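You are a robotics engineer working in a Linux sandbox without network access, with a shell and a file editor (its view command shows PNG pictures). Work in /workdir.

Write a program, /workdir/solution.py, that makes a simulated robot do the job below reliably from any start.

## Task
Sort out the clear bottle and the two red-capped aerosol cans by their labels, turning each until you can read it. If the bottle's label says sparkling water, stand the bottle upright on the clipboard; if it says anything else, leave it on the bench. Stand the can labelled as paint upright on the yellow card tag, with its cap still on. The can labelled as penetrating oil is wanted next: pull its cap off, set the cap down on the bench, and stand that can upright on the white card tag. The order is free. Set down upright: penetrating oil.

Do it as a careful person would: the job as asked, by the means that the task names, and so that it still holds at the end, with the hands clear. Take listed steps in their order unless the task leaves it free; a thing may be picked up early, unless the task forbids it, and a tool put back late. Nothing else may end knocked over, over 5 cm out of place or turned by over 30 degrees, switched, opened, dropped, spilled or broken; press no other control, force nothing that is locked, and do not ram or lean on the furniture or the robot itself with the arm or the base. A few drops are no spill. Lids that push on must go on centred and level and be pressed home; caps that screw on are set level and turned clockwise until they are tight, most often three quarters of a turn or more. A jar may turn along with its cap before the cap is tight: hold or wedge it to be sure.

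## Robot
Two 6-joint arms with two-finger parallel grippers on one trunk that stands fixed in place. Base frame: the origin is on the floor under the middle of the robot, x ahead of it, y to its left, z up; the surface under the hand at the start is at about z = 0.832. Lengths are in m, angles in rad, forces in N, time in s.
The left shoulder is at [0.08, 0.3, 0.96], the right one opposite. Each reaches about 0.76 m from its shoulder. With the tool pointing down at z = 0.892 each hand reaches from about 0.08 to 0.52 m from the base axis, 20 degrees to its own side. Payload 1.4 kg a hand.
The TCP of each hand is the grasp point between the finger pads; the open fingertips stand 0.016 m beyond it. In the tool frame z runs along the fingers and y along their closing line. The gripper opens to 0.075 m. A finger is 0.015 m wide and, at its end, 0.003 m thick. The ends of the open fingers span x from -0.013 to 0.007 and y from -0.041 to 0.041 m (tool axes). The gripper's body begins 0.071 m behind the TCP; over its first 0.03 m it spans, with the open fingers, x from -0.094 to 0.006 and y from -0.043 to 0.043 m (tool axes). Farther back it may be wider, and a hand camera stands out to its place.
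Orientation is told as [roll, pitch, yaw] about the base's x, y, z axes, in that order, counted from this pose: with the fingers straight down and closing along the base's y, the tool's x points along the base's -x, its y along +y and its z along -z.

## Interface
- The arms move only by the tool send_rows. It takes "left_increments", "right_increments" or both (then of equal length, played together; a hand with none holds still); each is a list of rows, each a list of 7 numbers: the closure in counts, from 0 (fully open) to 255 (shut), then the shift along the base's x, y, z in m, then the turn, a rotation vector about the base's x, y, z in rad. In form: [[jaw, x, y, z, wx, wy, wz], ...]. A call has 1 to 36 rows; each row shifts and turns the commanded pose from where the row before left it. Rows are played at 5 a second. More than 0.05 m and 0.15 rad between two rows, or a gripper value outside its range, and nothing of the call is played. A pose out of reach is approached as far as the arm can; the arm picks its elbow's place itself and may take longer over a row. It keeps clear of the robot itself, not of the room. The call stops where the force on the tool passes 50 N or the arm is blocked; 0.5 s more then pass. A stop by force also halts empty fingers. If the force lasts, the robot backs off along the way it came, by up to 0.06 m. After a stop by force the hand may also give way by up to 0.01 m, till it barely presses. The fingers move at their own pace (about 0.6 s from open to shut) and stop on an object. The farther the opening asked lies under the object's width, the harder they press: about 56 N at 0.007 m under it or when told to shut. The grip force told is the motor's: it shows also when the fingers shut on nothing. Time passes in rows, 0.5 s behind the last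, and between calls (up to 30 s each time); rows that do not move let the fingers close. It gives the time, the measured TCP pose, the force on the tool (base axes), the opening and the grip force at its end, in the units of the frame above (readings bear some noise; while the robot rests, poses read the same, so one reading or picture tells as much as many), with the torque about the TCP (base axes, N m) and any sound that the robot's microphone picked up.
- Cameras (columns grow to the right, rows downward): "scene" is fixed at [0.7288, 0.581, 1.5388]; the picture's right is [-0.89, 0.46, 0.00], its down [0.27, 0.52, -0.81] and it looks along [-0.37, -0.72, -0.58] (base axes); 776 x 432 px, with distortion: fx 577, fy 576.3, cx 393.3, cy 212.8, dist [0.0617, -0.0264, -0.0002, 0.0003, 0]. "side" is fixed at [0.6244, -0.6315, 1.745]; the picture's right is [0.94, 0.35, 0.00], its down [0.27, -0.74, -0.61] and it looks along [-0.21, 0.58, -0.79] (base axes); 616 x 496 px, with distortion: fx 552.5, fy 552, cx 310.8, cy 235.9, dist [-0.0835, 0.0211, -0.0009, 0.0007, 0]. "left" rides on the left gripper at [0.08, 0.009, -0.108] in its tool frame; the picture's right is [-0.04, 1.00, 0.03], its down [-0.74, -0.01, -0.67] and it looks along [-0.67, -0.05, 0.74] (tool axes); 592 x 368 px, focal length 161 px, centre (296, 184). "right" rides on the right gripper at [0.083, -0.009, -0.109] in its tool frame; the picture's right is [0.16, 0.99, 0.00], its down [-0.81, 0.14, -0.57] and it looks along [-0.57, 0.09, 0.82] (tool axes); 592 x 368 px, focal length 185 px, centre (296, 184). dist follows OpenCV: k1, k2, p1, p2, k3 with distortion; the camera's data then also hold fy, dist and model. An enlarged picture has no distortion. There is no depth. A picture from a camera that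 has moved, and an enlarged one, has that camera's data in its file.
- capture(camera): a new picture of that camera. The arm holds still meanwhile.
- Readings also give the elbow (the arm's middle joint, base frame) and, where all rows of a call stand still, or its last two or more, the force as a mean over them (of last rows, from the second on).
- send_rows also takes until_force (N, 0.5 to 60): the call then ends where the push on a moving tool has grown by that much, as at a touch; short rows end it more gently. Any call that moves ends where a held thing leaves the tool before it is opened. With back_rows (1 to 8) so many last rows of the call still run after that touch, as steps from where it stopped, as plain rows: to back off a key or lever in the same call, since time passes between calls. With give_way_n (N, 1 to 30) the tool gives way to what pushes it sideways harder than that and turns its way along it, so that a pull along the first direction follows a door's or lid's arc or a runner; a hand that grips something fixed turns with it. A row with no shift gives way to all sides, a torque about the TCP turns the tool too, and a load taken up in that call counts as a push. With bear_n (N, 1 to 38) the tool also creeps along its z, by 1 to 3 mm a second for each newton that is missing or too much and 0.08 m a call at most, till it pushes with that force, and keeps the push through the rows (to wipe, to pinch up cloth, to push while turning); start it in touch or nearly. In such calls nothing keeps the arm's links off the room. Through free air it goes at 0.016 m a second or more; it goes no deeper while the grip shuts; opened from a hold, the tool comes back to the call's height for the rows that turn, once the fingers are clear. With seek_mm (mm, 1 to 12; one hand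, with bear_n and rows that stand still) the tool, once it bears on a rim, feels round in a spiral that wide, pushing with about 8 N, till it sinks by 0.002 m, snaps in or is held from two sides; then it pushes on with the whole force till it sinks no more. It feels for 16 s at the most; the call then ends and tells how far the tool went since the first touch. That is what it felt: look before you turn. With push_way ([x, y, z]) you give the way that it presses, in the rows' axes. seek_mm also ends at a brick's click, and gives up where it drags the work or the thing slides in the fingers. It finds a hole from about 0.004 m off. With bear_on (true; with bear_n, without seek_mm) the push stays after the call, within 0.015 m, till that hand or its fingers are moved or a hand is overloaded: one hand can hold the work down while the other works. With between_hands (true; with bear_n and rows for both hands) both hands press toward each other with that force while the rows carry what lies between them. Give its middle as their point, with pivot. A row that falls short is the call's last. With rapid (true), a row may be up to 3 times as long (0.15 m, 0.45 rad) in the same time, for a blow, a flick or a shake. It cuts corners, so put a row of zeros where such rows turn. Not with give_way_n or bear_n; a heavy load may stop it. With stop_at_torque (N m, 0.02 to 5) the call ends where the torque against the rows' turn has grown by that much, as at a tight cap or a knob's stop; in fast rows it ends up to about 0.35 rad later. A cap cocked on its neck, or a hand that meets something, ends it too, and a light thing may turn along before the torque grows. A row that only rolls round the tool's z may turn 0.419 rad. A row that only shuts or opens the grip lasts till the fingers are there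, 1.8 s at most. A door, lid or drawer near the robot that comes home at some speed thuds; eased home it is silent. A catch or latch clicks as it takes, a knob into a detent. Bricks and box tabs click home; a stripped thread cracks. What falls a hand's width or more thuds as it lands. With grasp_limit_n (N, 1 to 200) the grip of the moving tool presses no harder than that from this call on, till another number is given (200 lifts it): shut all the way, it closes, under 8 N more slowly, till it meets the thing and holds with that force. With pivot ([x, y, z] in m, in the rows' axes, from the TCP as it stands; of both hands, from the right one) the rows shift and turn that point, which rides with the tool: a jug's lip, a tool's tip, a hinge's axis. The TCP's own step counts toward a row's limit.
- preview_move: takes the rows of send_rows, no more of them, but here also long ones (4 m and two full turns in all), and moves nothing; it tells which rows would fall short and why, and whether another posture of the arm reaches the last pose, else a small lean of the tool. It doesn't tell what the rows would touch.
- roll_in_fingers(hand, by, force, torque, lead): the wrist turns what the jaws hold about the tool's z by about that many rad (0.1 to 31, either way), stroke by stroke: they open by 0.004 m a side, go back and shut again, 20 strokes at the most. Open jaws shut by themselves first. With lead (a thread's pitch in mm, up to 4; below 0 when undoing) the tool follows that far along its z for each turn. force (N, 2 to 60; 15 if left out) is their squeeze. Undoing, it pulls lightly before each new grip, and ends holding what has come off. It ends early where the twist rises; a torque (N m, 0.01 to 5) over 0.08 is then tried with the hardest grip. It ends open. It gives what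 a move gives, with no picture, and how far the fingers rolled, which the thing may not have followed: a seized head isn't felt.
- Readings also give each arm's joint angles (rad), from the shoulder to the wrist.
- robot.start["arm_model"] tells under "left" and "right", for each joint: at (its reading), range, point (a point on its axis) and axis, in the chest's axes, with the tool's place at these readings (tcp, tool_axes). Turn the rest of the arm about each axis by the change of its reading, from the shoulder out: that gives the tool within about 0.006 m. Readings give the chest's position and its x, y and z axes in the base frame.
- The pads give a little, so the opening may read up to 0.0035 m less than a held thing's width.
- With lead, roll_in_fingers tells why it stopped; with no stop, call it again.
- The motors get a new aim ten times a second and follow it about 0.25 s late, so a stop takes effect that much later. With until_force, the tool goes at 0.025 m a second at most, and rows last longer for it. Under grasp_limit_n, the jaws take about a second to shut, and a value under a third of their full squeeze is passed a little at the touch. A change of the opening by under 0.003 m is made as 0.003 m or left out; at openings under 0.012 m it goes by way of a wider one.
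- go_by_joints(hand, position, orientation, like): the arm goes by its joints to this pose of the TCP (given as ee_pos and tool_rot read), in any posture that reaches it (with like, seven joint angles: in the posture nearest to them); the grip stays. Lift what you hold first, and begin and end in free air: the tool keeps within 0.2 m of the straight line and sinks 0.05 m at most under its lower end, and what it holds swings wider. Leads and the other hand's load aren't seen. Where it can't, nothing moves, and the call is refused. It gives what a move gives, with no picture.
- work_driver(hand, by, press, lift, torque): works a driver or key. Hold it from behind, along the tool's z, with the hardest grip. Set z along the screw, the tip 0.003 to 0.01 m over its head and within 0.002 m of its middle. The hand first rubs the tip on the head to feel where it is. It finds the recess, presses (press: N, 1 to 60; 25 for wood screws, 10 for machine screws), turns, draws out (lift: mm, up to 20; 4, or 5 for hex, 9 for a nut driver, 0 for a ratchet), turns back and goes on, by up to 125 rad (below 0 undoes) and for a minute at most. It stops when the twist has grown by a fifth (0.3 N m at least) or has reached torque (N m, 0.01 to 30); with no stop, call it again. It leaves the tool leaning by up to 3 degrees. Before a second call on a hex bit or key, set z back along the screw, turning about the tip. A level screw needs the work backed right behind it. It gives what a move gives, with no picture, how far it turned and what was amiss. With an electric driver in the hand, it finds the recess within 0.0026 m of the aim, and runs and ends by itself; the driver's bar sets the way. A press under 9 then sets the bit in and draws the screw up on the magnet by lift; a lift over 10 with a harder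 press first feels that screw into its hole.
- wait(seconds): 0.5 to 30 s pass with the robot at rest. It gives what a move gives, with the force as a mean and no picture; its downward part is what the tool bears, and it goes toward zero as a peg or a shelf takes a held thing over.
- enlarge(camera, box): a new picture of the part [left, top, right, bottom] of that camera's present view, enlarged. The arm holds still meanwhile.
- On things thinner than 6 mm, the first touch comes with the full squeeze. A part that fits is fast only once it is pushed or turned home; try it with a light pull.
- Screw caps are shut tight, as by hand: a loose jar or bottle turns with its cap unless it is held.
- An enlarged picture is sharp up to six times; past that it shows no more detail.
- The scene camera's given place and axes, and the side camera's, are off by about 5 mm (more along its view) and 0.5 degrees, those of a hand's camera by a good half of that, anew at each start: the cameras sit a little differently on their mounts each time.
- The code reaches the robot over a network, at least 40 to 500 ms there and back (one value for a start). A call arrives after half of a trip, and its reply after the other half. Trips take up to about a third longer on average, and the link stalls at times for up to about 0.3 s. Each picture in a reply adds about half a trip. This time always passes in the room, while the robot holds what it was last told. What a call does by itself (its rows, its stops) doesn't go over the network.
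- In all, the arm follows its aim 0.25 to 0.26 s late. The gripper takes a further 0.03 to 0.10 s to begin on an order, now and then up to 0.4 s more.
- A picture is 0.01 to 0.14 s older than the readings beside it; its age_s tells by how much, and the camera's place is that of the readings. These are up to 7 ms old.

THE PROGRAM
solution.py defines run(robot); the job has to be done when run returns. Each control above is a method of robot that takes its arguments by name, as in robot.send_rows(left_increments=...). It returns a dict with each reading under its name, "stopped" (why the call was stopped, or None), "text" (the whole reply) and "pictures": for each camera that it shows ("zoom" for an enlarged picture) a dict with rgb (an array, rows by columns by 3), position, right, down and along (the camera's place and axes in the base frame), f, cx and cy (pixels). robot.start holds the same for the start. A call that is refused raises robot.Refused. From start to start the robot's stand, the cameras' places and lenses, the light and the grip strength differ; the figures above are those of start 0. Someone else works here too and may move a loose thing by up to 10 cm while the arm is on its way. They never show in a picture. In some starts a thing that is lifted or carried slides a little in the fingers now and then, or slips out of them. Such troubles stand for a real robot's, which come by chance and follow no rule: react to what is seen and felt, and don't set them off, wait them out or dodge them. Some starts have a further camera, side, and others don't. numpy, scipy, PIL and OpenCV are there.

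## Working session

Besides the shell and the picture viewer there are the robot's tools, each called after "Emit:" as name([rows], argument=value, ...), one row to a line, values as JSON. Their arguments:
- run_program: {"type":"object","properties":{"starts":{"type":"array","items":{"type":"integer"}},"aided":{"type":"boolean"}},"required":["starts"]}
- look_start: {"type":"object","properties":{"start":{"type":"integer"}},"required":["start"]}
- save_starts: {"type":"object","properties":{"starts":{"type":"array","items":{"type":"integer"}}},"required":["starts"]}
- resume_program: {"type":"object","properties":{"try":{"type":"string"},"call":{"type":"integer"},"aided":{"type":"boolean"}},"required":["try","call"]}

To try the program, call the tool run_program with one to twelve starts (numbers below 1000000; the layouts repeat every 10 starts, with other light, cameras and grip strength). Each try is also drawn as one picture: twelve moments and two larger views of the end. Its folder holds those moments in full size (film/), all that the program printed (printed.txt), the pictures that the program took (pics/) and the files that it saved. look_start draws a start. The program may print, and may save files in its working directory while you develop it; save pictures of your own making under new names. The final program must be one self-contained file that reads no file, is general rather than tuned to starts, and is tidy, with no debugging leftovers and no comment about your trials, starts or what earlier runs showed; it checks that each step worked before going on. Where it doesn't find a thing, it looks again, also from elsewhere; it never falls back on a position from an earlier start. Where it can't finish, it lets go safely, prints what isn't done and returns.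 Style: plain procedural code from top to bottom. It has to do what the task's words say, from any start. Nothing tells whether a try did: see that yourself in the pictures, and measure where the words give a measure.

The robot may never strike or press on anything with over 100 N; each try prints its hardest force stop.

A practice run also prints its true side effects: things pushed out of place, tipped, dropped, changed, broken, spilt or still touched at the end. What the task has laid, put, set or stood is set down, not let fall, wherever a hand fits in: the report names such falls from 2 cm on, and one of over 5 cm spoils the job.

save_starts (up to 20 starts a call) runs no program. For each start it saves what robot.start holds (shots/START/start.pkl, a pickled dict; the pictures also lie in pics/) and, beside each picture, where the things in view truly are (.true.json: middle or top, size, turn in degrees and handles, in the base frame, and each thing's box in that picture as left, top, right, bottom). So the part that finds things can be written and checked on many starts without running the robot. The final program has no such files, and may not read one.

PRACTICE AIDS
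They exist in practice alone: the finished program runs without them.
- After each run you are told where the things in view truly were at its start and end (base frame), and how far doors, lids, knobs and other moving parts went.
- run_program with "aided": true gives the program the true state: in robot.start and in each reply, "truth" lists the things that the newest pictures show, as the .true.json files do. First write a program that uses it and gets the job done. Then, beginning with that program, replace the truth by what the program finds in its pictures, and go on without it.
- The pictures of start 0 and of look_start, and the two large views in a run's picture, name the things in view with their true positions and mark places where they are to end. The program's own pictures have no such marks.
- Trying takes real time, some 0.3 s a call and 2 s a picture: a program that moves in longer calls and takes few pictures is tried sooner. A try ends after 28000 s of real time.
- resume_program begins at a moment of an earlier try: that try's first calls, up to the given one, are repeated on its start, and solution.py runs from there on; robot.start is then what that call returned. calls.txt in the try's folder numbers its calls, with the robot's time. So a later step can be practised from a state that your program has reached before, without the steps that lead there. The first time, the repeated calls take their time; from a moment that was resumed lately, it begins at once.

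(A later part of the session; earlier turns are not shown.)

```bash
cd /workdir && cat src/10_geom.py src/20_fit.py
```

```text
import cv2
import numpy as np
from scipy import ndimage
from scipy.spatial.transform import Rotation

SIDE = {"left": 1.0, "right": -1.0}
UP = np.array([0.0, 0.0, 1.0])
FINGERS_DOWN = np.diag([-1.0, 1.0, -1.0])

# The arm: place of the first joint, link lengths (m), the forearm's kink (rad), joints two to six (N m / rad).
MOUNT_X, MOUNT_Y, SHOULDER_OUT, SHOULDER_Z = 0.06, 0.3, 0.02, 0.96
UPPER_ARM, FOREARM, WRIST_LINK, HAND_LENGTH, TCP_OFFSET, KINK = 0.264, 0.2522, 0.0741, 0.1661, 0.0442, 0.24
JOINT_STIFFNESS = (80, 80, 10, 10, 10)
STAND_FRONT, STAND_TOP = 0.16, 0.9
# Balls (x, y, z, radius in the tool frame) that cover the open hand and, last, its camera.
HAND_BALLS = np.array(
    [[x, s * y, z, r] for s in (1, -1) for x, y, z, r in (
        (-0.003, 0.039, 0.010, 0.008), (-0.010, 0.040, -0.012, 0.013), (-0.012, 0.044, -0.038, 0.016),
        (-0.006, 0.050, -0.063, 0.015), (-0.045, 0.046, -0.060, 0.018), (-0.085, 0.046, -0.065, 0.013),
        (-0.020, 0.025, -0.090, 0.026), (-0.070, 0.025, -0.090, 0.026))]
    + [[-0.044, 0, -0.125, 0.035], [-0.044, 0, -0.166, 0.042], [0.03, 0, -0.112, 0.015], [0.085, 0, -0.114, 0.025]])


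# ---------------------------------------------------------------- geometry
# A pose is [x, y, z, heading, dip]: the fingers point along heading, dip below the horizon and close level.

def unit(v):
    return v / np.maximum(np.linalg.norm(v, axis=-1, keepdims=True), 1e-12)


def dist(a, b):
    """Distance on the bench's plane."""
    return np.linalg.norm(np.asarray(a)[..., :2] - np.asarray(b)[..., :2], axis=-1)


def ahead(heading):
    heading = np.asarray(heading, float)
    return np.stack([np.cos(heading), np.sin(heading), 0 * heading], -1)


def bearing(v):
    return np.arctan2(v[..., 1], v[..., 0])


def wrap(angle):
    return (angle + np.pi) % (2 * np.pi) - np.pi


def turned(rotvec):
    return Rotation.from_rotvec(rotvec).as_matrix()


def turn_between(rot_from, rot_to):
    return Rotation.from_matrix(rot_to @ rot_from.T).as_rotvec()


def pose_at(pos, heading, dip):
    return np.stack(np.broadcast_arrays(*np.moveaxis(np.asarray(pos, float), -1, 0), heading, dip), -1)


def shifted(pose, back=0.0, up=0.0):
    return pose + pose_at(np.asarray(up)[..., None] * UP - back * ahead(pose[..., 3]), 0, 0)


def axes_of(pose):
    way = ahead(pose[..., 3])
    along = way * np.cos(pose[..., 4:]) - UP * np.sin(pose[..., 4:])
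    across = np.cross(UP, way)
    return np.stack([np.cross(across, along), across, along], -1)


def mount(hand):
    return np.array([MOUNT_X, SIDE[hand] * MOUNT_Y, SHOULDER_Z])


def skeleton(hand, pos, rot):
    """For tool poses: the angle left to the nearest joint limit, and point and axis of joints two to six."""
    along = rot[..., 2]
    wrist = pos - TCP_OFFSET * rot[..., 0] - HAND_LENGTH * along
    out = ahead(bearing(wrist - mount(hand)))
    across = np.cross(UP, out)
    sideways = np.sum(along * across, -1)
    link = unit(along - sideways[..., None] * across)
    knuckle = wrist - WRIST_LINK * link
    shoulder = mount(hand) + SHOULDER_OUT * out
    far, high = np.sum((knuckle - shoulder) * out, -1), knuckle[..., 2] - SHOULDER_Z
    span = np.hypot(far, high)
    bend = np.arccos(np.clip((span ** 2 - UPPER_ARM ** 2 - FOREARM ** 2) / (2 * UPPER_ARM * FOREARM), -1, 1))
    lean = np.arctan2(far, high) - np.arctan2(FOREARM * np.sin(bend), UPPER_ARM + FOREARM * np.cos(bend))
    nod = wrap(np.arctan2(np.sum(link * out, -1), link[..., 2]) - lean - bend - KINK)
    crown = np.cross(link, across)
    roll = np.arccos(np.clip(-np.sum(crown * rot[..., 0], -1), -1, 1))
    slack = np.min([bend - 0.35, 3.05 - KINK - bend, lean + 1.2, 1.53 - np.abs(nod), 2.05 - roll,
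                    1.4 - np.abs(np.arcsin(np.clip(sideways, -1, 1))), 1.5 - np.abs(bearing(out))], axis=0)
    elbow = shoulder + UPPER_ARM * (np.sin(lean)[..., None] * out + np.cos(lean)[..., None] * UP)
    return slack, [(shoulder, across), (elbow, across), (knuckle, across), (wrist, crown), (wrist, along)]


def posture(hand, poses):
    """For poses: the angle left to the nearest joint limit, and centres and radii of balls round hand and forearm."""
    pos, rot = poses[..., :3], axes_of(poses)
    slack, (_, (elbow, _), (knuckle, _), (wrist, crown), _) = skeleton(hand, pos, rot)
    arm = np.stack([wrist + 0.06 * crown] + [knuckle + t * (elbow - knuckle) for t in (0, 0.25, 0.5, 0.75, 1)], -2)
    centres = np.concatenate([pos[..., None, :] + HAND_BALLS[:, :3] @ np.swapaxes(rot, -1, -2), arm], -2)
    return slack, centres, np.r_[HAND_BALLS[:, 3], 0.042, 0.052, 0.045, 0.045, 0.045, 0.065]


def strained(hand, pos, rot, load):
    """The aim at which the soft joints hold the tool at pos and rot while it bears a downward load (N)."""
    aim = pos
    for (point, axis), stiffness in zip(skeleton(hand, pos, rot)[1][::-1], JOINT_STIFFNESS[::-1]):
        turn = turned(axis * (axis @ np.cross(pos - point, load * UP)) / stiffness)
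        aim, rot = point + turn @ (aim - point), turn @ rot
    return aim, rot


def clearance(centres, radii, things):
    """The least gap between the balls and the standing things."""
    least = np.full(centres.shape[:-2], 1.0)
    for thing in things:
        beside = dist(centres, thing["at"]) - thing["shape"]["radius"]
        above = centres[..., 2] - thing["at"][2] - thing["shape"]["height"]
        apart = np.where(above > 0, np.hypot(np.maximum(beside, 0), above), beside)
        least = np.minimum(least, np.min(apart - radii, -1))
    return least


def project(pic, points):
    ray = np.asarray(points, float) - pic["position"]
    depth = np.maximum(ray @ pic["along"], 1e-3)
    x, y = ray @ pic["right"] / depth, ray @ pic["down"] / depth
    if "dist" in pic:
        k1, k2, p1, p2, k3 = pic["dist"]
        r2 = np.minimum(x * x + y * y, 1.5)
        gain = 1 + r2 * (k1 + r2 * (k2 + r2 * k3))
        x, y = (x * gain + 2 * p1 * x * y + p2 * (r2 + 2 * x * x),
                y * gain + 2 * p2 * x * y + p1 * (r2 + 2 * y * y))
    return np.stack([pic["cx"] - 0.5 + pic["f"] * x, pic["cy"] - 0.5 + pic.get("fy", pic["f"]) * y], -1)

# ---------------------------------------------------------------- fitting outlines to pictures
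# A shape has walls (radius, z, radius, z), rings (radius, z; the last is its top), a coloured patch (radius, z, z),
# the score from which a fit is sure, and the height (m) and force (N) at which it is gripped.

def can_shape(seam, height):
    """An aerosol can whose cap reaches from seam to height; under "bare" and "cap" are the two parts alone."""
    body, base, cap = (0.0323, 0.008, 0.0323, seam - 0.012), (0.0323, 0.005), height - seam
    bare = {"radius": 0.033, "height": seam + 0.032, "colour": "red", "patch": (0.0323, seam, height), "sure": 0.42,
            "walls": [body], "rings": [base, (0.0323, seam - 0.003), (0.0165, seam + 0.019), (0.0075, seam + 0.032)],
            "capped": False, "grip": 0.8 * seam, "squeeze": 50}
    loose_cap = dict(bare, capped=True, height=cap, patch=(0.0323, 0, cap), squeeze=30,
                     walls=[(0.0324, 0.004, 0.032, cap - 0.006)], rings=[(0.0325, 0), (0.0315, cap - 0.002)])
    return dict(bare, capped=True, bare=bare, cap=loose_cap, height=height,
                walls=[body, (0.0324, seam + 0.004, 0.032, height - 0.006)],
                rings=[base, (0.0325, seam), (0.0315, height - 0.002)])


SHORT_CAN, TALL_CAN = can_shape(0.130, 0.175), can_shape(0.147, 0.198)
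BOTTLE = {"radius": 0.032, "height": 0.216, "colour": "yellow", "patch": (0.0155, 0.200, 0.216), "sure": 0.38,
          "walls": [(0.031, 0.014, 0.031, 0.060), (0.032, 0.066, 0.032, 0.111), (0.0157, 0.203, 0.0157, 0.213)],
          "rings": [(0.028, 0.002), (0.032, 0.0645), (0.032, 0.113), (0.0157, 0.199), (0.015, 0.2155)],
          "capped": True, "grip": 0.11, "squeeze": 20}
FLASK = {"radius": 0.045, "height": 0.265, "colour": "blue", "patch": (0.038, 0.01, 0.18), "sure": 0.3,
         "walls": [(0.038, 0.012, 0.038, 0.175), (0.036, 0.195, 0.034, 0.255)],
         "rings": [(0.038, 0.008), (0.037, 0.187), (0.032, 0.263)], "capped": True}


def sample(image, uv):
    """The image's values at pixel positions, zero outside it."""
    flat = np.asarray(uv, np.float32).reshape(-1, 2)
    padded = np.resize(flat, (-(-len(flat) // 1024), 1024, 2))
    values = cv2.remap(image, padded, None, cv2.INTER_LINEAR)
    return values.reshape(-1, *image.shape[2:])[:len(flat)].reshape(*np.shape(uv)[:-1], *image.shape[2:])


def inside(pic, uv, border=1):
    height, width = pic["rgb"].shape[:2]
    return np.all((uv >= border) & (uv <= np.array([width, height]) - 1 - border), -1)


def ramp(x, low, high):
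    return np.clip((x - low) / (high - low), 0, 1)


def colour_map(rgb, colour):
    """How surely each pixel has that colour, from 0 to 1."""
    r, g, b = np.moveaxis(rgb.astype(np.float32) + 4, -1, 0)
    if colour == "red":
        return ramp(1 - g / r, 0.5, 0.66) * ramp(1 - b / r, 0.25, 0.4) * ramp(r, 40, 70)
    if colour == "yellow":
        return ramp(1 - b / g, 0.3, 0.48) * ramp(g / r, 0.6, 0.72) * ramp(r / g, 0.7, 0.85) * ramp(g, 70, 120)
    return ramp(1 - r / b, 0.2, 0.4) * ramp(1 - g / b, 0.1, 0.22) * ramp(b, 35, 60)


def facing(pic, centre, half_width, half_height, pixel, eye=None):
    """The picture redrawn upright on the plane through centre that faces the eye, at a given pixel size (m)."""
    eye = pic["position"] if eye is None else eye
    along = unit(centre - eye)
    right = unit(np.cross(along, UP))
    down = np.cross(along, right)
    cols, rows = int(half_width / pixel), int(half_height / pixel)
    u, v = np.meshgrid(np.arange(-cols, cols + 1), np.arange(-rows, rows + 1))
    uv = project(pic, centre + pixel * (u[..., None] * right + v[..., None] * down))
    shrink = np.linalg.norm(uv[rows, cols + 1] - uv[rows, cols])
    rgb = cv2.GaussianBlur(pic["rgb"].astype(np.float32), (0, 0), max(0.4 * shrink, 0.3))
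    return {"rgb": cv2.remap(rgb, uv.astype(np.float32), None, cv2.INTER_LINEAR, borderMode=cv2.BORDER_REPLICATE),
            "valid": inside(pic, uv).astype(np.float32), "position": eye, "right": right, "down": down,
            "along": along, "f": np.linalg.norm(centre - eye) / pixel, "cx": cols + 0.5, "cy": rows + 0.5}


def outline(shape, eye, step=0.004):
    """Points and tangents of the edges that a round thing shows to an eye, in its own frame."""
    facing_eye, far = bearing(eye), np.hypot(eye[0], eye[1])
    points, tangents = [], []
    for r0, z0, r1, z1 in shape["walls"]:
        t = np.linspace(0, 1, max(5, int((z1 - z0) / step)))[:, None]
        for side in (1, -1):
            out = ahead(facing_eye + side * np.arccos(min(r0 / far, 1)))
            low, high = r0 * out + z0 * UP, r1 * out + z1 * UP
            points.append(low + t * (high - low))
            tangents.append(unit(high - low) + 0 * t)
    for r, z in shape["rings"]:
        whole = z == shape["rings"][-1][1] and eye[2] > z
        half = 0.96 * np.pi if whole else 0.8 * np.arccos(min(r / far, 1))
        angle = facing_eye + np.linspace(-half, half, max(7, int(1.5 * half * r / step)))
        points.append(r * ahead(angle) + z * UP)
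        tangents.append(ahead(angle + np.pi / 2))
    return np.concatenate(points), np.concatenate(tangents)


def normals_in(pic, points, tangents):
    uv = project(pic, points)
    return uv, unit(project(pic, points + 0.001 * tangents) - uv) @ np.array([[0.0, 1.0], [-1.0, 0.0]])


def edge_tensor(pic):
    """The colour gradient's second moments at each pixel."""
    rgb = cv2.GaussianBlur(22 * np.sqrt(pic["rgb"].astype(np.float32) + 8), (0, 0), 1.0)
    gx, gy = cv2.Sobel(rgb, -1, 1, 0, scale=0.125), cv2.Sobel(rgb, -1, 0, 1, scale=0.125)
    tensor = np.stack([np.mean(gx * gx, -1), np.mean(gx * gy, -1), np.mean(gy * gy, -1)], -1)
    return tensor * pic["valid"][..., None]


def edge_strength(tensor, normal):
    """How clearly an edge runs square to the normal, from 0 to 1."""
    nx, ny = normal[..., 0], normal[..., 1]
    across = tensor[..., 0] * nx * nx + 2 * tensor[..., 1] * nx * ny + tensor[..., 2] * ny * ny
    lengthwise = tensor[..., 0] + tensor[..., 2] - across
    slope = np.sqrt(np.maximum(across - 3 * lengthwise, 0))
    return slope / (slope + 5)


def snap(pic, tensor, curve, guess, leeway, reach=5.0):
    """Adjusts the parameters of curve until it lies on the picture's edges. Gives them and the edges' support."""
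    guess, leeway = np.array(guess, float), np.asarray(leeway, float)
    offsets = np.arange(-2.5 * reach, 2.5 * reach + 0.1, 0.5)
    for spreads in (np.geomspace(reach, 1.5, 8), np.geomspace(2.0, 1.0, 6)):
        uv, normal = normals_in(pic, *curve(guess))
        slopes = np.stack([np.sum((project(pic, curve(guess + 0.01 * nudge)[0]) - uv) * normal, -1) / 0.01
                           for nudge in np.diag(leeway)], -1)
        edges = edge_strength(sample(tensor, uv[:, None] + offsets[:, None] * normal[:, None]), normal[:, None])
        peaks = edges * ((edges >= np.roll(edges, 1, 1)) & (edges >= np.roll(edges, -1, 1)))
        change = np.zeros(len(guess))
        for spread in spreads:
            near = np.exp(-0.5 * ((offsets - (slopes @ change)[:, None]) / spread) ** 2)
            pull = peaks ** 3 * near
            total = pull.sum(1) + 1e-9
            weight = total / (total + 0.06) / spread ** 2
            change = np.linalg.solve(slopes.T * weight @ slopes + 4 * np.eye(len(guess)),
                                     slopes.T @ (weight * (pull @ offsets) / total) - 4 * guess / leeway)
        guess += change * leeway
    return guess, np.max(peaks * near, 1)


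def patch_points(shape, eye):
    """Points on a thing's coloured part, and points just around that part as the eye sees it."""
    r, low, high = shape["patch"]
    front = bearing(eye)[..., None]
    on = [r * ahead(front + np.linspace(-0.9, 0.9, 5)) + (low + t * (high - low)) * UP for t in (0.2, 0.5, 0.8)]
    around = [(r + 0.008) * ahead(front + np.array([-np.pi / 2, np.pi / 2])) + z * UP
              for z in np.linspace(low, high, 4)]
    behind = np.where(eye[..., 2:] > high, front + np.pi, front)
    on.append(0.8 * r * ahead(behind + np.linspace(-1.2, 1.2, 7)) + (high - 0.002) * UP)
    around.append(r * ahead(behind + np.linspace(-0.9, 0.9, 6)) + (high + 0.011) * UP)
    return np.concatenate(on, -2), np.concatenate(around, -2)


def fit_round(pic, shape, foot, shift, depth, lean, axis=UP):
    """Finds a round thing within shift (across the view), depth (along it) and lean (rad) of where it's expected."""
    half = shape["height"] / 2
    centre = foot + half * axis
    view = facing(pic, centre, 1.3 * shape["radius"] + shift + 0.02, 1.4 * half + shift + 0.025, 0.0005)
    tensor = edge_tensor(view)
    frame = turned(np.cross(UP, axis))
    ways = np.stack([view["right"], view["down"], view["along"]])
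    hinges = np.stack([np.cross(UP, view["right"]), view["right"]])

    def placed(q):
        rot = turned(q[3:] @ hinges) @ frame
        return centre + q[:3] @ ways - half * rot[:, 2], rot

    def curve(q):
        base, rot = placed(q)
        return base + points @ rot.T, tangents @ rot.T

    def colour_pixels(q):
        base, rot = placed(q)
        return [project(view, base + part @ rot.T) for part in patch_points(shape, (pic["position"] - base) @ rot)]

    points, tangents = outline(shape, (pic["position"] - foot) @ frame)
    colour = cv2.GaussianBlur(colour_map(view["rgb"], shape["colour"]) * view["valid"], (0, 0), 1.5)
    span, tint = int(shift / 0.002) + 1, 0.1 if shape["capped"] else -0.1
    layers = [cv2.dilate(edge_strength(tensor, ahead(k * np.pi / 16).astype(np.float32)), np.ones((5, 5)))
              for k in range(16)] + [colour]
    layers = np.stack([cv2.GaussianBlur(layer, (0, 0), 1.5)[::4, ::4] for layer in layers])
    windows = np.lib.stride_tricks.sliding_window_view(np.pad(layers, ((0, 0), (span, span), (span, span))),
                                                       (2 * span + 1, 2 * span + 1), (1, 2))

    def mean_when_shifted(layer, uv):
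        u, v = np.clip(np.rint(uv / 4).astype(int), 0, np.array(layers.shape[:0:-1]) - 1).T
        return windows[layer, v, u].mean(0)

    tries = []
    depth_step = 0.025 * np.linalg.norm(centre - pic["position"])
    for away in depth_step * np.arange(-int(depth / depth_step), int(depth / depth_step) + 1):
        for tilt in 0.03 * np.arange(-int(lean / 0.03), int(lean / 0.03) + 1):
            q = np.array([0, 0, away, tilt, 0])
            uv, normal = normals_in(view, *curve(q))
            on, around = colour_pixels(q)
            score = (mean_when_shifted(np.rint(bearing(normal) * 16 / np.pi).astype(int) % 16, uv)
                     + 1.5 * tint * (mean_when_shifted(16, on) - mean_when_shifted(16, around)))
            row, col = np.unravel_index(np.argmax(score), score.shape)
            q[:2] = 0.002 * (np.array([col, row]) - span) * (1 + 0.025 * away / depth_step)
            tries.append((score.max(), q))
    best = None
    for _, q in sorted(tries, key=lambda item: -item[0])[:5]:
        for reach in (4.0, 2.0):
            base, rot = placed(q)
            points, tangents = outline(shape, (pic["position"] - base) @ rot)
            q, support = snap(view, tensor, curve, q, [shift, shift, depth, lean, lean], reach)
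        base, rot = placed(q)
        seen = sample(view["valid"], project(view, curve(q)[0]))
        on, around = [sample(colour, uv).mean() for uv in colour_pixels(q)]
        fit = {"foot": base, "axis": rot[:, 2], "colour": on, "seen": seen.mean(),
               "score": support.sum() / max(seen.sum(), 0.6 * len(seen)) + tint * (on - around)}
        if best is None or fit["score"] > best["score"]:
            best = fit
    return best
```

```bash
cd /workdir && cat src/30_move.py src/40_survey.py
```

```text
# ---------------------------------------------------------------- moving the hands and taking pictures

OPEN, SHUT = 0, 255
CROSSING = 0.25
# Outline of one open finger as the hand's camera sees it (tool frame).
FINGER_EDGES = [[(0.0007, 0.0375, 0.015), (-0.0064, 0.0375, 0.0171), (-0.0112, 0.0375, 0.0148),
                 (-0.0159, 0.0375, 0.0115), (-0.024, 0.0375, 0.006)],
                [(0.006, 0.0403, 0.0106), (0.006, 0.0422, -0.0005), (0.006, 0.0443, -0.0116),
                 (0.006, 0.0468, -0.0191), (0.006, 0.0523, -0.032), (0.006, 0.0579, -0.045)],
                [(0.006, 0.0377, 0.0152), (0.006, 0.0389, 0.0152)]]


def reading(cell, hand):
    reply = cell["reply"]
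    return (np.array(reply[hand + "_ee_pos"]),
            Rotation.from_euler("xyz", reply[hand + "_tool_rot"]).as_matrix() @ FINGERS_DOWN)


def tool(cell, hand):
    """The tool's pose: its reading, corrected by what the hand's camera has shown."""
    pos, rot = reading(cell, hand)
    return pos + cell["offset"][hand], rot @ cell["trim"][hand]


def pose_of(cell, hand):
    pos, rot = tool(cell, hand)
    return pose_at(pos, bearing(np.cross(rot[:, 1], UP)), np.arctan2(-rot[2, 2], -rot[2, 0]))


def gap(cell, hand):
    return cell["reply"][hand + "_finger_gap"]


def play(cell, rows, **options):
    """Plays rows of shifts and turns, given by hand. A call that is stopped raises RuntimeError once all is still."""
    reply = cell["reply"] = cell["robot"].send_rows(**options, **{
        hand + "_increments": [[cell["jaw"][hand], *map(float, row)] for row in rows[hand]] for hand in rows})
    if reply["stopped"]:
        cell["reply"] = cell["robot"].wait(seconds=0.5)
        cell["load"].update({hand: 0 for hand in SIDE if hand in rows or hand + " hand" in reply["stopped"]})
        raise RuntimeError(reply["stopped"])


def rows_to(cell, hand, pose, load, speed):
    """Rows for a straight, softly begun and ended move (None: stay), at whose end the arm allows for that load."""
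    pos, rot = reading(cell, hand)
    shift = turn = np.zeros(3)
    if pose is not None:
        shift, turn = pose[:3] - cell["offset"][hand] - pos, turn_between(rot @ cell["trim"][hand], axes_of(pose))
    borne, cell["load"][hand] = cell["load"][hand], load
    seconds = max(np.linalg.norm(shift) / speed, 0.3 * np.linalg.norm(turn) / speed, abs(load - borne) / 6)
    count = min(int(5 * seconds) + 2, 36)
    shares = np.r_[0, np.arange(0.5, count - 1), count - 1] / (count - 1)
    aims = [strained(hand, pos + s * shift, turned(s * turn) @ rot, borne + s * (load - borne)) for s in shares]
    return [np.r_[b[0] - a[0], turn_between(a[1], b[1])] for a, b in zip(aims, aims[1:])]


def move(cell, hand, pose, speed=0.15):
    play(cell, {hand: rows_to(cell, hand, pose, cell["load"][hand], speed)})


def bear(cell, **loads):
    """The named hands take up these downward loads (N; below 0 they press down) where they stand."""
    rows = {hand: rows_to(cell, hand, None, load, 0.1) for hand, load in loads.items()}
    count = max(map(len, rows.values()))
    play(cell, {hand: rows[hand] + [np.zeros(6)] * (count - len(rows[hand])) for hand in rows})


def set_jaws(cell, hand, jaw, **options):
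    cell["jaw"][hand] = jaw
    play(cell, {hand: np.zeros((4, 6))}, **options)


def overhead(cell, hand, poses, level=CROSSING):
    """The poses raised till no part of the hand is below level, with the wrist less bent where it needs that."""
    best, bent = None, poses[..., 3] - bearing(poses[..., :3] - mount(hand))
    for steepest, ease in ((np.pi, 0), (0.9, 0), (0.55, 0), (0.55, 0.2)):
        high = pose_at(poses[..., :3], poses[..., 3] - ease * bent, np.minimum(poses[..., 4], steepest))
        lowest = high[..., 2] + np.min(axes_of(high)[..., 2, :] @ HAND_BALLS[:, :3].T - HAND_BALLS[:, 3], -1)
        high = shifted(high, up=np.maximum(cell["bench"] + level - lowest, 0))
        best = high if best is None else np.where(posture(hand, best)[0][..., None] > 0.15, best, high)
    return best


def named(cell, name):
    return next(item for item in cell["things"] + cell["places"] if item["name"] == name)


def containers(cell):
    return [thing for thing in cell["things"] if "labels" in thing]


def standing(cell, *but):
    return [thing for thing in cell["things"] if thing["at"] is not None and all(thing is not b for b in but)]


def travel(cell, hand, pose):
    """Takes the hand up, across above all that stands on the bench, and down to a pose. Local corrections lapse."""
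    cell["offset"][hand], cell["trim"][hand] = np.zeros(3), np.eye(3)
    ends = np.array([pose_of(cell, hand), pose])
    for level in (CROSSING, CROSSING + 0.06):
        high = overhead(cell, hand, ends, level)
        if clearance(*posture(hand, np.linspace(*high, 20))[1:], standing(cell)).min() > 0.025:
            break
    if high[0, 2] > ends[0, 2] + 0.01:
        move(cell, hand, high[0])
    move(cell, hand, high[1], 0.18)
    if high[1, 2] > pose[2] + 0.001:
        move(cell, hand, pose, 0.12)


def park(cell, hand):
    pose = np.array([0.24, 0.27 * SIDE[hand], cell["bench"] + 0.29, -0.25 * SIDE[hand], 0.9])
    if np.linalg.norm(reading(cell, hand)[0] - pose[:3]) > 0.04:
        travel(cell, hand, pose)


def corrected(cell, camera, pic):
    """A picture with the corrections found for its camera's place."""
    if camera not in SIDE:
        return dict(pic, position=pic["position"] + cell["offset"][camera])
    (read_pos, read_rot), (pos, rot) = reading(cell, camera), tool(cell, camera)
    twist = rot @ read_rot.T
    return dict(pic, position=pos + twist @ (pic["position"] - read_pos) + rot @ cell["seat"][camera],
                **{key: twist @ pic[key] for key in ("right", "down", "along")})


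def lens(cell, camera):
    """The camera's data as it stands now, without a new picture."""
    pic = cell["robot"].start["pictures"][camera]
    if camera in SIDE:
        (start_pos, start_rot), (pos, rot) = reading({"reply": cell["robot"].start}, camera), reading(cell, camera)
        twist = rot @ start_rot.T
        pic = dict(pic, position=pos + twist @ (pic["position"] - start_pos),
                   **{key: twist @ pic[key] for key in ("right", "down", "along")})
    return corrected(cell, camera, pic)


def picture(cell, camera):
    return corrected(cell, camera, cell["robot"].capture(camera=camera)["pictures"][camera])


def close_up(cell, camera, foot, radius, low, high):
    """An enlarged picture of an upright cylinder, or None where that is out of view."""
    view = lens(cell, camera)
    uv = project(view, [foot + radius * ahead(k * np.pi / 4) + z * UP for k in range(8) for z in (low, high)])
    first, last = np.maximum(uv.min(0), 0), np.minimum(uv.max(0), view["rgb"].shape[1::-1])
    if np.any(last - first < 12):
        return None
    reply = cell["robot"].enlarge(camera=camera, box=[int(v) for v in (*first, *last)])
    return corrected(cell, camera, reply["pictures"]["zoom"])


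def camera_seat(pic, pos, rot):
    """From a picture of the open fingers: how far the camera sits off its told place, and the fit's support."""
    corners = [np.array(edge) * [1, side, 1] for edge in FINGER_EDGES for side in (1, -1)]
    pieces = [(a + t * (b - a), unit(b - a)) for edge in corners for a, b in zip(edge, edge[1:])
              for t in (0.125, 0.375, 0.625, 0.875)]
    points, tangents = np.moveaxis(np.array(pieces), 1, 0) @ rot.T
    view = facing(pic, pos, 0.09, 0.06, 0.0005)
    tensor = edge_tensor(view)

    def curve(shift):
        return pos + points - rot @ shift, tangents

    def match(shift):
        uv, normal = normals_in(view, *curve(shift))
        return edge_strength(sample(tensor, uv), normal).mean()

    steps = np.arange(-0.01, 0.0101, 0.001)
    guess = max((rot.T @ (a * view["right"] + b * view["down"]) for a in steps for b in steps), key=match)
    shift, support = snap(view, tensor, curve, guess, [0.006] * 3, 2.0)
    return shift, support.mean()



# ---------------------------------------------------------------- finding things and places

# Flat places: half length and width of the card or paper, how far these may vary, and the surface's height.
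TAG = {"half": (0.0635, 0.038), "spread": 0.002, "top": 0.001, "within": 0.018}
SHEET = {"half": (0.145, 0.102), "spread": 0.02, "top": 0.005, "within": 0.03}


def colour_peaks(pic, shape, bench):
    """Spots on the bench where a thing of that shape would explain the colour seen, best first."""
    x, y = np.meshgrid(np.arange(0.24, 0.8, 0.007), np.arange(-0.65, 0.65, 0.007))
    feet = np.stack([x, y, bench + 0 * x], -1)
    colour = colour_map(pic["rgb"], shape["colour"])
    on, around = [sample(colour, project(pic, feet[..., None, :] + part)).mean(-1)
                  for part in patch_points(shape, pic["position"] - feet)]
    score = cv2.GaussianBlur(on - 0.7 * around, (0, 0), 0.5)
    peaks = (score >= cv2.dilate(score, np.ones((15, 15)))) & (score > 0.33)
    return feet[peaks][np.argsort(-score[peaks])]


def measure(cell, camera, shapes, spot, shift, depth, lean=0.13, strictness=1.0):
    """The fit of the shape that a close-up of the spot shows, or None where it shows none of them."""
    pic = close_up(cell, camera, spot, 0.03 + shift, -shift, max(shape["height"] for shape in shapes) + shift / 2)
    if pic is None:
        return None
    fits = sorted((dict(fit_round(pic, shape, spot, shift, depth, lean if camera in SIDE else 0.015), shape=shape)
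                   for shape in shapes), key=lambda fit: -fit["score"])
    print("fit", camera, [(f["shape"]["height"], round(f["score"], 2), round(float(f["colour"]), 2), round(float(f["seen"]), 2)) for f in fits], np.round((fits[0]["foot"] - spot) * 1e3), np.round(np.degrees(fits[0]["axis"][:2]), 1))  # DEV
    cell.setdefault("fits", []).append((camera, spot, fits))  # DEV
    return fits[0] if fits[0]["score"] >= strictness * fits[0]["shape"]["sure"] else None


def foot_at_height(cell, camera, fit, height):
    """Where a fitted thing is, given that it is upright and its foot at that height."""
    if camera in SIDE:
        pos = tool(cell, camera)[0]
        return np.r_[(pos + turned(np.cross(fit["axis"], UP)) @ (fit["foot"] - pos))[:2], height]
    eye, half = lens(cell, camera)["position"], fit["shape"]["height"] / 2
    ray = fit["foot"] + half * fit["axis"] - eye
    return np.r_[eye[:2] + ray[:2] * (height + half - eye[2]) / ray[2], height]


def align_hand(cell, hand, fit, foot):
    """Corrects the hand's pose so that the thing its camera has fitted stands upright on that foot."""
    pos, rot = tool(cell, hand)
    righting = turned(np.cross(fit["axis"], UP))
    cell["trim"][hand] = cell["trim"][hand] @ rot.T @ righting @ rot
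    cell["offset"][hand] = cell["offset"][hand] + foot - pos - righting @ (fit["foot"] - pos)


def in_plain_sight(cell, thing, target, eyes, margin):
    """Tells for each eye whether nothing else stands within the margin of its line of sight to a target point."""
    line = target + np.linspace(0, 0.85, 30)[:, None] * (eyes - target)[..., None, :]
    return clearance(line, margin, standing(cell, thing)) > 0


def find_standing(cell, camera, pic, thing, taken):
    """The thing's fit in this camera, or None. It's sought where it was, then wherever its colour shows."""
    patch = np.mean(thing["shapes"][0]["patch"][1:]) * UP
    spots = [spot for spot in colour_peaks(pic, thing["shapes"][0], cell["bench"])
             if in_plain_sight(cell, thing, spot + patch, pic["position"], 0)]
    if thing["at"] is not None:
        spots = [thing["at"]] + [spot for spot in spots if 0.025 < dist(spot, thing["at"]) < 0.5]
    for spot in [spot for spot in spots if all(dist(spot, at) > 0.055 for at in taken)][:4]:
        fit = measure(cell, camera, thing["shapes"], spot, *((0.05, 0.1) if camera in SIDE else (0.035, 0.05)))
        if fit and (fit["colour"] > 0.15) == fit["shape"]["capped"]:
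            fit["at"] = foot_at_height(cell, camera, fit, cell["bench"])
            if all(dist(fit["at"], at) > 0.055 for at in taken):
                return fit
    return None


def top_view(pic, bench, solids):
    """The bench from above, less what the solids (clouds of points) hide, and where it shows white or yellow paper."""
    centre = np.array([0.55, 0.0, bench])
    view = facing(pic, centre, 0.66, 0.34, 0.002, centre + [-0.01, 0, 50])
    for points in solids:
        rise = np.minimum((points[:, 2:] - bench) / (pic["position"][2] - bench), 0.9)
        shadow = points + (points - pic["position"]) * rise / (1 - rise)
        cv2.fillConvexPoly(view["valid"], cv2.convexHull(np.int32(np.rint(project(view, shadow)))), 0)
    middle = np.s_[20:-85, 80:-80]
    wood = np.median(np.r_[view["rgb"][middle][view["valid"][middle] > 0], [[128, 128, 128]]], 0)
    r, g, b = np.moveaxis(np.log((view["rgb"] + 4) / (wood + 4)), -1, 0)
    papers = {"white": ramp(b, 0.3, 0.55) * ramp(b - g, -0.15, -0.03) * ramp(r, 0, 0.15),
              "yellow": ramp(g, 0.1, 0.3) * ramp(g - b, 0.1, 0.25)}
    return dict(view, **{name: cv2.morphologyEx(np.float32(paper), cv2.MORPH_CLOSE, np.ones((7, 7)))
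                         for name, paper in papers.items()})


def find_flat(view, bench, place, taken):
    """The tag or clipboard as a top view shows it, not far from where it was and off the spots taken, or None."""
    (length, width), spread = place["half"], place["spread"]
    valid, paper = view["valid"][::2, ::2], view[place["colour"]][::2, ::2]
    span = 0.004 * np.arange(-int(375 * (length + spread)) - 3, int(375 * (length + spread)) + 4)
    grid = span[None, :, None] * view["right"] + span[:, None, None] * view["down"]
    turns, scores = np.radians(np.arange(0, 180, 6)), []
    for turn in turns:
        out = np.maximum(np.abs(grid @ ahead(turn)) - length, np.abs(grid @ ahead(turn + np.pi / 2)) - width)
        core, ring = np.float32(out < -spread / 2), np.float32(np.abs(out - spread - 0.007) < 0.005)
        scores.append(cv2.filter2D(valid * (2 * paper - 1), -1, core / core.sum(), borderType=cv2.BORDER_CONSTANT)
                      + cv2.filter2D(valid * (0.2 - 2.2 * paper), -1, ring / ring.sum()))
    rows, cols = 2 * np.indices(paper.shape) + 0.5
    spots = np.stack([0.55 - 0.002 * (rows - view["cy"]), -0.002 * (cols - view["cx"]), bench + 0 * rows], -1)
    scores, tensor, best = np.array(scores), edge_tensor(view), None
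    for at in taken:
        scores[:, dist(spots, at) < 0.16] = -1
    if place["at"] is not None:
        scores[:, dist(spots, place["at"]) > 0.16] = -1
    along, across = [np.linspace(-1, 1, int(half / 0.002)) * (1 - 0.016 / half) for half in (length, width)]
    rim = np.array([(t, s, 0) for s in (1, -1) for t in along] + [(s, t, 1) for s in (1, -1) for t in across])
    for _ in range(3):
        k, row, col = np.unravel_index(np.argmax(scores), scores.shape)
        score, middle = scores[k, row, col], spots[row, col]
        scores[:, max(row - 12, 0):row + 13, max(col - 12, 0):col + 13] = -1

        def curve(q):
            ways = ahead(turns[k] + q[2] + np.array([0, np.pi / 2]))
            edge = (1 + q[3]) * (rim[:, :2] * place["half"]) @ ways
            return middle + np.r_[q[:2], 0] + edge, ways[np.int32(rim[:, 2])]

        q, support = snap(view, tensor, curve, np.zeros(4), [0.03, 0.03, 0.2, spread / length], 3 + 150 * spread)
        shown = sample(view["valid"], project(view, curve(q)[0]))
        edges = support.sum() / max(shown.sum(), 1)
        least = min(support[rim[:, 2] == side].sum() for side in (0, 1))
        print("flat", place["name"], np.round(middle[:2] + q[:2], 3), "score %.2f edges %.2f least %.1f shown %.2f" % (score, edges, least, shown.mean())) if score > 0.2 else 0  # DEV
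        if score > 0.3 and edges > 0.45 and least > 4 and (best is None or score + edges > best["score"]):
            best = {"at": middle + np.r_[q[:2], 0], "turn": turns[k] + q[2], "score": score + edges,
                    "clear": score > 0.6}
    return best


def scan(cell, camera):
    """What one camera finds of the things and places, by name."""
    wide = cell["robot"].capture(camera=camera)["pictures"][camera]
    fits = {}
    for thing in cell["things"]:
        others = [fits.get(other["name"], other)["at"] for other in cell["things"] if other is not thing]
        fit = thing["shapes"] and find_standing(cell, camera, corrected(cell, camera, wide), thing,
                                                [at for at in others if at is not None])
        if fit:
            fits[thing["name"]] = fit
    seen = {name: {"at": fit["at"], "shape": fit["shape"], "clear": fit["seen"] > 0.7} for name, fit in fits.items()}
    if camera in SIDE:
        plumb = max((fits[thing["name"]] for thing in containers(cell) if thing["name"] in fits),
                    key=lambda fit: fit["score"] * fit["seen"], default=None)
        if plumb is None:
            return {}
        align_hand(cell, camera, plumb, plumb["at"])
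    hiding = list(seen.values()) + [thing for thing in standing(cell) if thing["name"] not in seen]
    solids = [np.vstack([thing["at"] + (thing["shape"]["radius"] + 0.004) * ahead(np.arange(0, 6.3, 0.3)) + z * UP
                         for z in (0, thing["shape"]["height"])]) for thing in hiding]
    if camera not in SIDE:
        solids += [centre + radius * (2 * np.indices((2, 2, 2)).reshape(3, 8).T - 1) for hand in SIDE
                   for centre, radius in zip(*posture(hand, pose_of(cell, hand))[1:])]
    pic = corrected(cell, camera, wide)
    view = top_view(pic, cell["bench"], solids)
    for place in cell["places"]:
        alike = [seen.get(other["name"], other)["at"] for other in cell["places"]
                 if other is not place and other["colour"] == place["colour"]]
        found = find_flat(view, cell["bench"], place, [at for at in alike if at is not None])
        if found:
            ray = pic["position"] - found["at"]
            seen[place["name"]] = dict(found, at=found["at"] + ray * [1, 1, 0] * place["top"] / ray[2])
    return seen


def survey(cell, needed, every_camera=False):
    """Finds all anew, camera by camera, then from elsewhere if a needed item is missing. Gives the names found."""
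    items = {item["name"]: item for item in cell["things"] + cell["places"]}
    wanted = {item["name"] for item in needed}
    of_the_job = {item["name"] for item in containers(cell) + cell["places"]}
    looks = [(camera, None) for camera in cell["fixed"] + list(SIDE)]
    looks += [(hand, np.array([x, y * SIDE[hand], cell["bench"] + 0.34, heading * SIDE[hand], 1.05]))
              for x, y, heading in ((0.27, 0.06, 0.0), (0.36, 0.4, -1.0)) for hand in SIDE]
    found = set()
    for camera, pose in looks:
        if found >= wanted and (pose is not None or found >= of_the_job and not every_camera):
            break
        if pose is not None:
            travel(cell, camera, pose)
        seen = scan(cell, camera)
        common = [items[name]["at"] - seen[name]["at"] for name in (found & set(seen)) - {"clipboard", "flask"}]
        shift = np.median(common, 0) if common else np.zeros(3)
        cell["offset"][camera] = cell["offset"][camera] + shift
        cell.setdefault("scans", []).append((camera, seen, cell.pop("fits", [])))  # DEV
        for name in set(seen) - found:
            was, now = items[name]["at"], seen[name]["at"] + shift
            doubt = 0.045 if camera in SIDE else 0.0 if seen[name]["clear"] else 0.02
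            if was is None or "shape" in seen[name] or dist(was, now) >= doubt:
                items[name].update(seen[name], at=now)
        found |= set(seen)
        if pose is not None:
            park(cell, camera)
    print("survey", {n: np.round(items[n]["at"][:2], 3).tolist() for n in sorted(found)}, {c: np.round(s * 1e3).tolist() for c, s in cell["offset"].items()})  # DEV
    return found
```

```bash
cd /workdir && cat src/50_label.py src/60_plan.py
```

```text
# ---------------------------------------------------------------- reading labels

LABEL_LOW, LABEL_HIGH, LABEL_PIXEL = 0.055, 0.128, 0.0002


def unrolled(pic, fit, low=LABEL_LOW, high=LABEL_HIGH, pixel=LABEL_PIXEL):
    """The side of a container that faces the camera, laid flat."""
    rot, radius = turned(np.cross(UP, fit["axis"])), fit["shape"]["radius"]
    angle = bearing((pic["position"] - fit["foot"]) @ rot) + np.arange(-1.25, 1.25, pixel / radius)
    points = radius * ahead(angle) + np.arange(high, low, -pixel)[:, None, None] * UP
    return cv2.remap(pic["rgb"], np.float32(project(pic, fit["foot"] + points @ rot.T)), None, cv2.INTER_CUBIC,
                     borderMode=cv2.BORDER_REPLICATE)


def letter_shape(letter, stroke, narrowing):
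    """A letter drawn light on dark, with capitals 14 pixels high."""
    canvas = np.zeros((220, 200), np.uint8)
    cv2.putText(canvas, letter, (30, 140), cv2.FONT_HERSHEY_SIMPLEX, 4, 255, 2)
    canvas = cv2.resize(canvas, None, fx=narrowing, fy=1, interpolation=cv2.INTER_AREA)
    canvas = cv2.dilate(np.float32(canvas > 0), cv2.getStructuringElement(cv2.MORPH_ELLIPSE, (stroke, stroke)))
    inked = np.flatnonzero(canvas.any(0))
    canvas = canvas[42 - stroke // 2:(168 if letter.islower() else 154) + stroke // 2, inked[0] - 10:inked[-1] + 11]
    scale = 14 / (86 + stroke)
    return cv2.GaussianBlur(cv2.resize(canvas, None, fx=scale, fy=scale, interpolation=cv2.INTER_AREA), (0, 0), 0.8)


def word_score(sheet, word):
    """How well the word's letters, one after the other, match some line of print on the sheet; 1 at the most."""
    grey, best = cv2.cvtColor(np.float32(sheet), cv2.COLOR_RGB2GRAY), 0.0
    styles = [[letter_shape(letter, stroke, narrowing) for letter in text]
              for text in (word.capitalize(), word.upper()) for stroke in (9, 19) for narrowing in (0.7, 0.9, 1.1)]
    for capital in np.geomspace(0.0036, 0.016, 16):
        scale = 14 * LABEL_PIXEL / capital
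        page = cv2.GaussianBlur(cv2.resize(grey, None, fx=scale, fy=scale, interpolation=cv2.INTER_AREA), (0, 0), 0.6)
        page += np.float32(4 * (np.indices(page.shape).sum(0) % 2))  # keeps blank paper from matching
        page = cv2.copyMakeBorder(page, 0, 24, 0, 24, cv2.BORDER_REPLICATE)
        for letters in styles:
            total, size = 0.0, (page.shape[0] - 24, page.shape[1] - 24)
            for letter in letters:
                match = cv2.matchTemplate(page, letter, cv2.TM_CCOEFF_NORMED)[:size[0], :size[1]]
                match = cv2.dilate(np.dstack([match, -match]), np.ones((3, 1)))
                total = cv2.erode(total + (1 - match) ** 2 / len(letters), np.ones((1, 3)))
                step = letter.shape[1] - 1
                total = np.pad(total[:, :-step], ((0, 0), (step, 0), (0, 0)), constant_values=1)
            best = max(best, 1 - np.sqrt(total.min()))
    return best


def label_sheet(cell, camera, thing):
    """The label's side that this camera sees, laid flat, or None."""
    fit = measure(cell, camera, thing["shapes"], thing["at"], 0.055, 0.05)
    pic = fit and close_up(cell, camera, fit["foot"] + 0.09 * (fit["axis"] - UP), 0.035, LABEL_LOW, LABEL_HIGH)
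    return unrolled(pic, fit) if pic else None


def next_vantage(cell, thing, viewed):
    """A hand and a pose above the bench from which its camera sees a side not yet viewed, or None."""
    side, far, skew, dip = (axis.ravel() for axis in np.meshgrid(
        np.radians(np.arange(70, 291, 5)), (0.25, 0.31, 0.38), np.linspace(-0.75, 0.75, 7), (0.55, 0.75, 0.95)))
    around = shifted(pose_at(thing["at"] + far[:, None] * ahead(side), side - np.pi + skew, dip), back=-0.13)
    news = np.min(np.abs(wrap(side[:, None] - np.array(viewed))), 1, initial=1.5)
    best = (0, None)
    for hand in SIDE:
        poses = overhead(cell, hand, around)
        view, (pos, rot), axes = lens(cell, hand), tool(cell, hand), axes_of(poses)
        eyes = poses[:, :3] + axes @ ((view["position"] - pos) @ rot)
        ends = (thing["at"] + np.array([[0.0], [thing["shape"]["height"]]]) * UP - poses[:, None, :3]) @ axes
        slack, centres, radii = posture(hand, poses)
        good = (inside(view, project(view, pos + ends @ rot.T), 12).all(1) & (np.abs(poses[:, 1]) < 0.45)
                & in_plain_sight(cell, thing, thing["at"] + 0.09 * UP, eyes, 0.024)
                & (slack > 0.08) & (clearance(centres, radii, standing(cell)) > 0.03))
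        merit = good * (news > 0.3) * (1 + news - far - 0.15 * np.abs(skew))
        if merit.max() > best[0]:
            best = (merit.max(), (hand, poses[np.argmax(merit)]))
    return best[1]


# ---------------------------------------------------------------- choosing grips and routes

DIP, CAP_DIP = 0.27, 0.8
STANDOFF, LIFT, CAP_RISE = 0.085, 0.028, 0.05
TOO_RISKY = 500
HEADINGS = np.radians(np.arange(-100, 101, 10))
GRID = np.stack(np.meshgrid(np.arange(0.26, 0.77, 0.02), np.arange(-0.54, 0.55, 0.02), 0.0, indexing="ij"), -1)


def other_hand(hand):
    return "left" if hand == "right" else "right"


def on_clipboard(cell, ends, sides):
    board = named(cell, "clipboard")
    return [board["at"] + end * ahead(board["turn"]) + side * ahead(board["turn"] + np.pi / 2)
            for end in (-ends, ends) for side in (-sides, sides)]


def obstacles(cell, thing):
    """All that stands on the bench but the thing, and both ends of the clipboard, one of which has the clip."""
    clip = {"radius": 0.03, "height": 0.02}
    return standing(cell, thing) + [{"at": at, "shape": clip} for at in on_clipboard(cell, 0.14, 0.03)]


def hazard(cell, hand, poses, thing, hanging=None, other_pose=None):
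    """The risk of poses, 0 where joints and room are ample. The thing hangs that far below the tool, if it's held."""
    slack, centres, radii = posture(hand, poses)
    room = np.min(np.maximum(centres[..., 0] - STAND_FRONT, centres[..., 2] - STAND_TOP) - radii, -1)
    room = np.minimum(room, clearance(centres, radii, obstacles(cell, thing)))
    if hanging:
        bottom = poses[..., None, :3] - (hanging - 0.02) * UP
        room = np.minimum(room, clearance(bottom, thing["shape"]["radius"], obstacles(cell, thing)))
    other_pose = pose_of(cell, other_hand(hand)) if other_pose is None else other_pose
    for centre, radius in zip(*posture(other_hand(hand), other_pose)[1:]):
        room = np.minimum(room, np.min(np.linalg.norm(centres - centre, axis=-1) - radii, -1) - radius)
    return (30 * ramp(room, 0.05, 0) ** 3 + 4 * ramp(slack, 0.35, 0.05) ** 2
            + ramp(np.abs(centres[..., 1]).max(-1), 0.4, 0.55) + TOO_RISKY * ((room < 0.003) | (slack < 0.06)))


def stance_risk(cell, hand, poses, thing, other_pose=None):
    """The risk of coming down behind the thing and going in to these poses, or of leaving them."""
    behind = shifted(poses, back=STANDOFF)
    way = np.stack([poses, shifted(poses, back=STANDOFF / 2), behind, overhead(cell, hand, behind)])
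    return hazard(cell, hand, way, thing, other_pose=other_pose).sum(0)


def grip_poses(cell, thing, spot):
    return pose_at(spot * [1, 1, 0] + (cell["bench"] + thing["shape"]["grip"]) * UP, HEADINGS, DIP)


def cap_poses(spot, shape, headings):
    """Poses for holding a cap that tops this shape on this spot."""
    return shifted(pose_at(spot + (shape["height"] - 0.02) * UP, headings, CAP_DIP), back=0.01)


def outside_bench(cell, spots):
    """How far the spots lie outside the part of the bench that is known from what stands and lies on it."""
    known = [item["at"] for item in standing(cell) + cell["places"]] + cell["stands"] + on_clipboard(cell, 0.08, 0.05)
    hull = cv2.convexHull(np.float32(known)[:, :2].copy())
    return -np.apply_along_axis(lambda spot: cv2.pointPolygonTest(hull, spot[:2], True), -1, spots)


def tolls_for(cell, hand, thing):
    """The risk of carrying the thing low through each pose of the grid."""
    poses = shifted(grip_poses(cell, thing, GRID), up=LIFT)
    return (hazard(cell, hand, poses, thing, thing["shape"]["grip"])
            + 12 * ramp(outside_bench(cell, GRID), 0.01, 0.08) ** 2)


def route(cell, hand, thing, tolls, start, goal):
    """The least risky low route of the thing in this hand: its cost, and the tool's poses from grip to release."""
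    ends = [grip_poses(cell, thing, spot) for spot in (start, goal)]
    first, last = [np.unravel_index(np.argmin(dist(GRID, spot)), GRID.shape[:2]) for spot in (start, goal)]
    steps = np.linalg.norm((np.indices((3, 3, 3)).T - 1) * [0.3, 0.3, 0.35], axis=-1).T
    costs = np.full(tolls.shape, 10.0 * TOO_RISKY)
    costs[last] = stance_risk(cell, hand, ends[1], thing)
    for _ in range(80):
        costs = np.minimum(costs, ndimage.grey_erosion(costs, structure=-steps) + tolls)
    totals = costs[first] + stance_risk(cell, hand, ends[0], thing)
    nodes, walled = [np.r_[first, np.argmin(totals)]], np.pad(costs, 1, constant_values=np.inf)
    while totals.min() < TOO_RISKY and tuple(nodes[-1][:2]) != last:
        around = walled[tuple(slice(k, k + 3) for k in nodes[-1])] + steps
        around[1, 1, 1] = np.inf
        nodes.append(nodes[-1] + np.unravel_index(np.argmin(around), around.shape) - 1)
    between = grip_poses(cell, thing, GRID)[tuple(np.transpose(nodes))][1:-1]
    return totals.min(), np.vstack([ends[0][nodes[0][2]], between, ends[1][nodes[-1][2]]])


def legs_of(path):
    """The ends of short legs along the smoothed path."""
    smooth = ndimage.gaussian_filter1d(path, 1.0, axis=0, mode="nearest")
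    return [*smooth[-3:0:-2][::-1], path[-1]]


def free_spots(cell, thing):
    """Spots known to be flat and free, since a container has stood there or they are paper."""
    spots = cell["stands"] + [place["at"] for place in cell["places"] if place["at"] is not None]
    return [spot for spot in spots if all(dist(spot, other["at"]) > 0.09 for other in standing(cell, thing))]


def plan_carry(cell, thing, goal):
    """Cost, hand and path for taking the thing to the goal, or to a spot from which a new grip gets it there."""
    tolls = {hand: tolls_for(cell, hand, thing) for hand in SIDE}

    def best(start, end):
        routes = {hand: route(cell, hand, thing, tolls[hand], start, end) for hand in SIDE}
        hand = min(SIDE, key=lambda hand: routes[hand][0])
        return {"cost": routes[hand][0], "path": routes[hand][1], "hand": hand, "thing": thing}

    plans = [best(thing["at"], goal)]
    if plans[0]["cost"] > 60:
        for spot in free_spots(cell, thing):
            if min(dist(spot, thing["at"]), dist(spot, goal)) > 0.05:
                leg = best(thing["at"], spot)
                plans.append(dict(leg, cost=leg["cost"] + best(spot, goal)["cost"] + 40))
    return min(plans, key=lambda plan: plan["cost"])


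def plan_order(cell, jobs):
    """The first carry of the least risky order of these jobs, with that order's cost as its total."""
    plans = []
    for thing, place in jobs:
        plan, rest = plan_carry(cell, thing, place["at"]), [job for job in jobs if job[0] is not thing]
        at, thing["at"] = thing["at"], place["at"]
        plans.append(dict(plan, total=plan["cost"] + (0.9 * plan_order(cell, rest)["total"] if rest else 0)))
        thing["at"] = at
    return min(plans, key=lambda plan: plan["total"])


def plan_uncap(cell, can, spot):
    """Cost and poses for holding the can at that spot in one hand and its cap in the other, fingers just apart."""
    plans, askew = [], np.radians(np.arange(-10, 11, 5))
    for holder in SIDE:
        for heading in -SIDE[holder] * np.radians(np.arange(50, 131, 5)):
            hold = shifted(pose_at(spot + 0.097 * UP, heading, 0.22), back=0.006)
            pulls = cap_poses(spot, can["shape"], wrap(heading + np.pi + askew))
            costs = (stance_risk(cell, holder, hold, can) + 400 * askew ** 2
                     + stance_risk(cell, other_hand(holder), pulls, can, other_pose=hold))
            plans.append({"cost": costs.min(), "holder": holder, "hold": hold, "pull": pulls[np.argmin(costs)]})
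    return min(plans, key=lambda plan: plan["cost"])


def off_paper(cell, spot):
    """Tells whether a can or cap on that spot is clear of the tags and the clipboard."""
    return all(np.any(np.abs(ahead(place["turn"] + np.array([0, np.pi / 2])) @ (spot - place["at"]))
                      > np.add(place["half"], place["spread"] + 0.048)) for place in cell["places"])


def plan_cap_spot(cell, hand, cap, start, other_pose=None):
    """Cost and pose for setting the cap down on bare bench, best where a container has stood, from a low pose."""
    spots = [(0, spot) for spot in cell["stands"]]
    spots += [(30, np.r_[start[:2], cell["bench"]] + 0.07 * ahead(k * np.pi / 4)) for k in range(8)]
    options = [(TOO_RISKY, None)]
    for doubt, spot in spots:
        if off_paper(cell, spot) and outside_bench(cell, spot) < 0.02:
            ends = cap_poses(spot, cap["shape"], HEADINGS)
            way = np.linspace(start, shifted(ends, up=LIFT), 8)
            costs = (hazard(cell, hand, way, cap, 0.02, other_pose).sum(0) + doubt + 20 * dist(spot, start)
                     + stance_risk(cell, hand, ends, cap, other_pose) + np.abs(HEADINGS - start[3]))
            options.append((costs.min(), ends[np.argmin(costs)]))
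    return min(options, key=lambda option: option[0])


def plan_cap_move(cell, cap):
    """Cost, hand and both poses for taking the loose cap up from where it stands and setting it on bare bench."""
    plans, poses = [], cap_poses(cap["at"], cap["shape"], np.radians(np.arange(-140, 141, 5)))
    for hand in SIDE:
        risks = stance_risk(cell, hand, poses, cap)
        cost, spot = plan_cap_spot(cell, hand, cap, shifted(poses[np.argmin(risks)], up=LIFT))
        plans.append({"cost": risks.min() + cost, "hand": hand, "take": poses[np.argmin(risks)], "spot": spot})
    return min(plans, key=lambda plan: plan["cost"])


def plan_turn(cell, thing):
    """Cost, hand and path for turning the thing where it stands, by a third of a turn if there's room."""
    plans, poses = [], grip_poses(cell, thing, thing["at"])
    for hand in SIDE:
        ends, between = stance_risk(cell, hand, poses, thing), hazard(cell, hand, poses, thing)
        plans += [{"cost": ends[a] + ends[b] + between[a:b].sum() + 4 * abs(b - a - 12), "path": poses[a:b + 1],
                   "hand": hand, "thing": thing} for b in range(len(poses)) for a in range(b - 2)]
    return min(plans, key=lambda plan: plan["cost"])
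```

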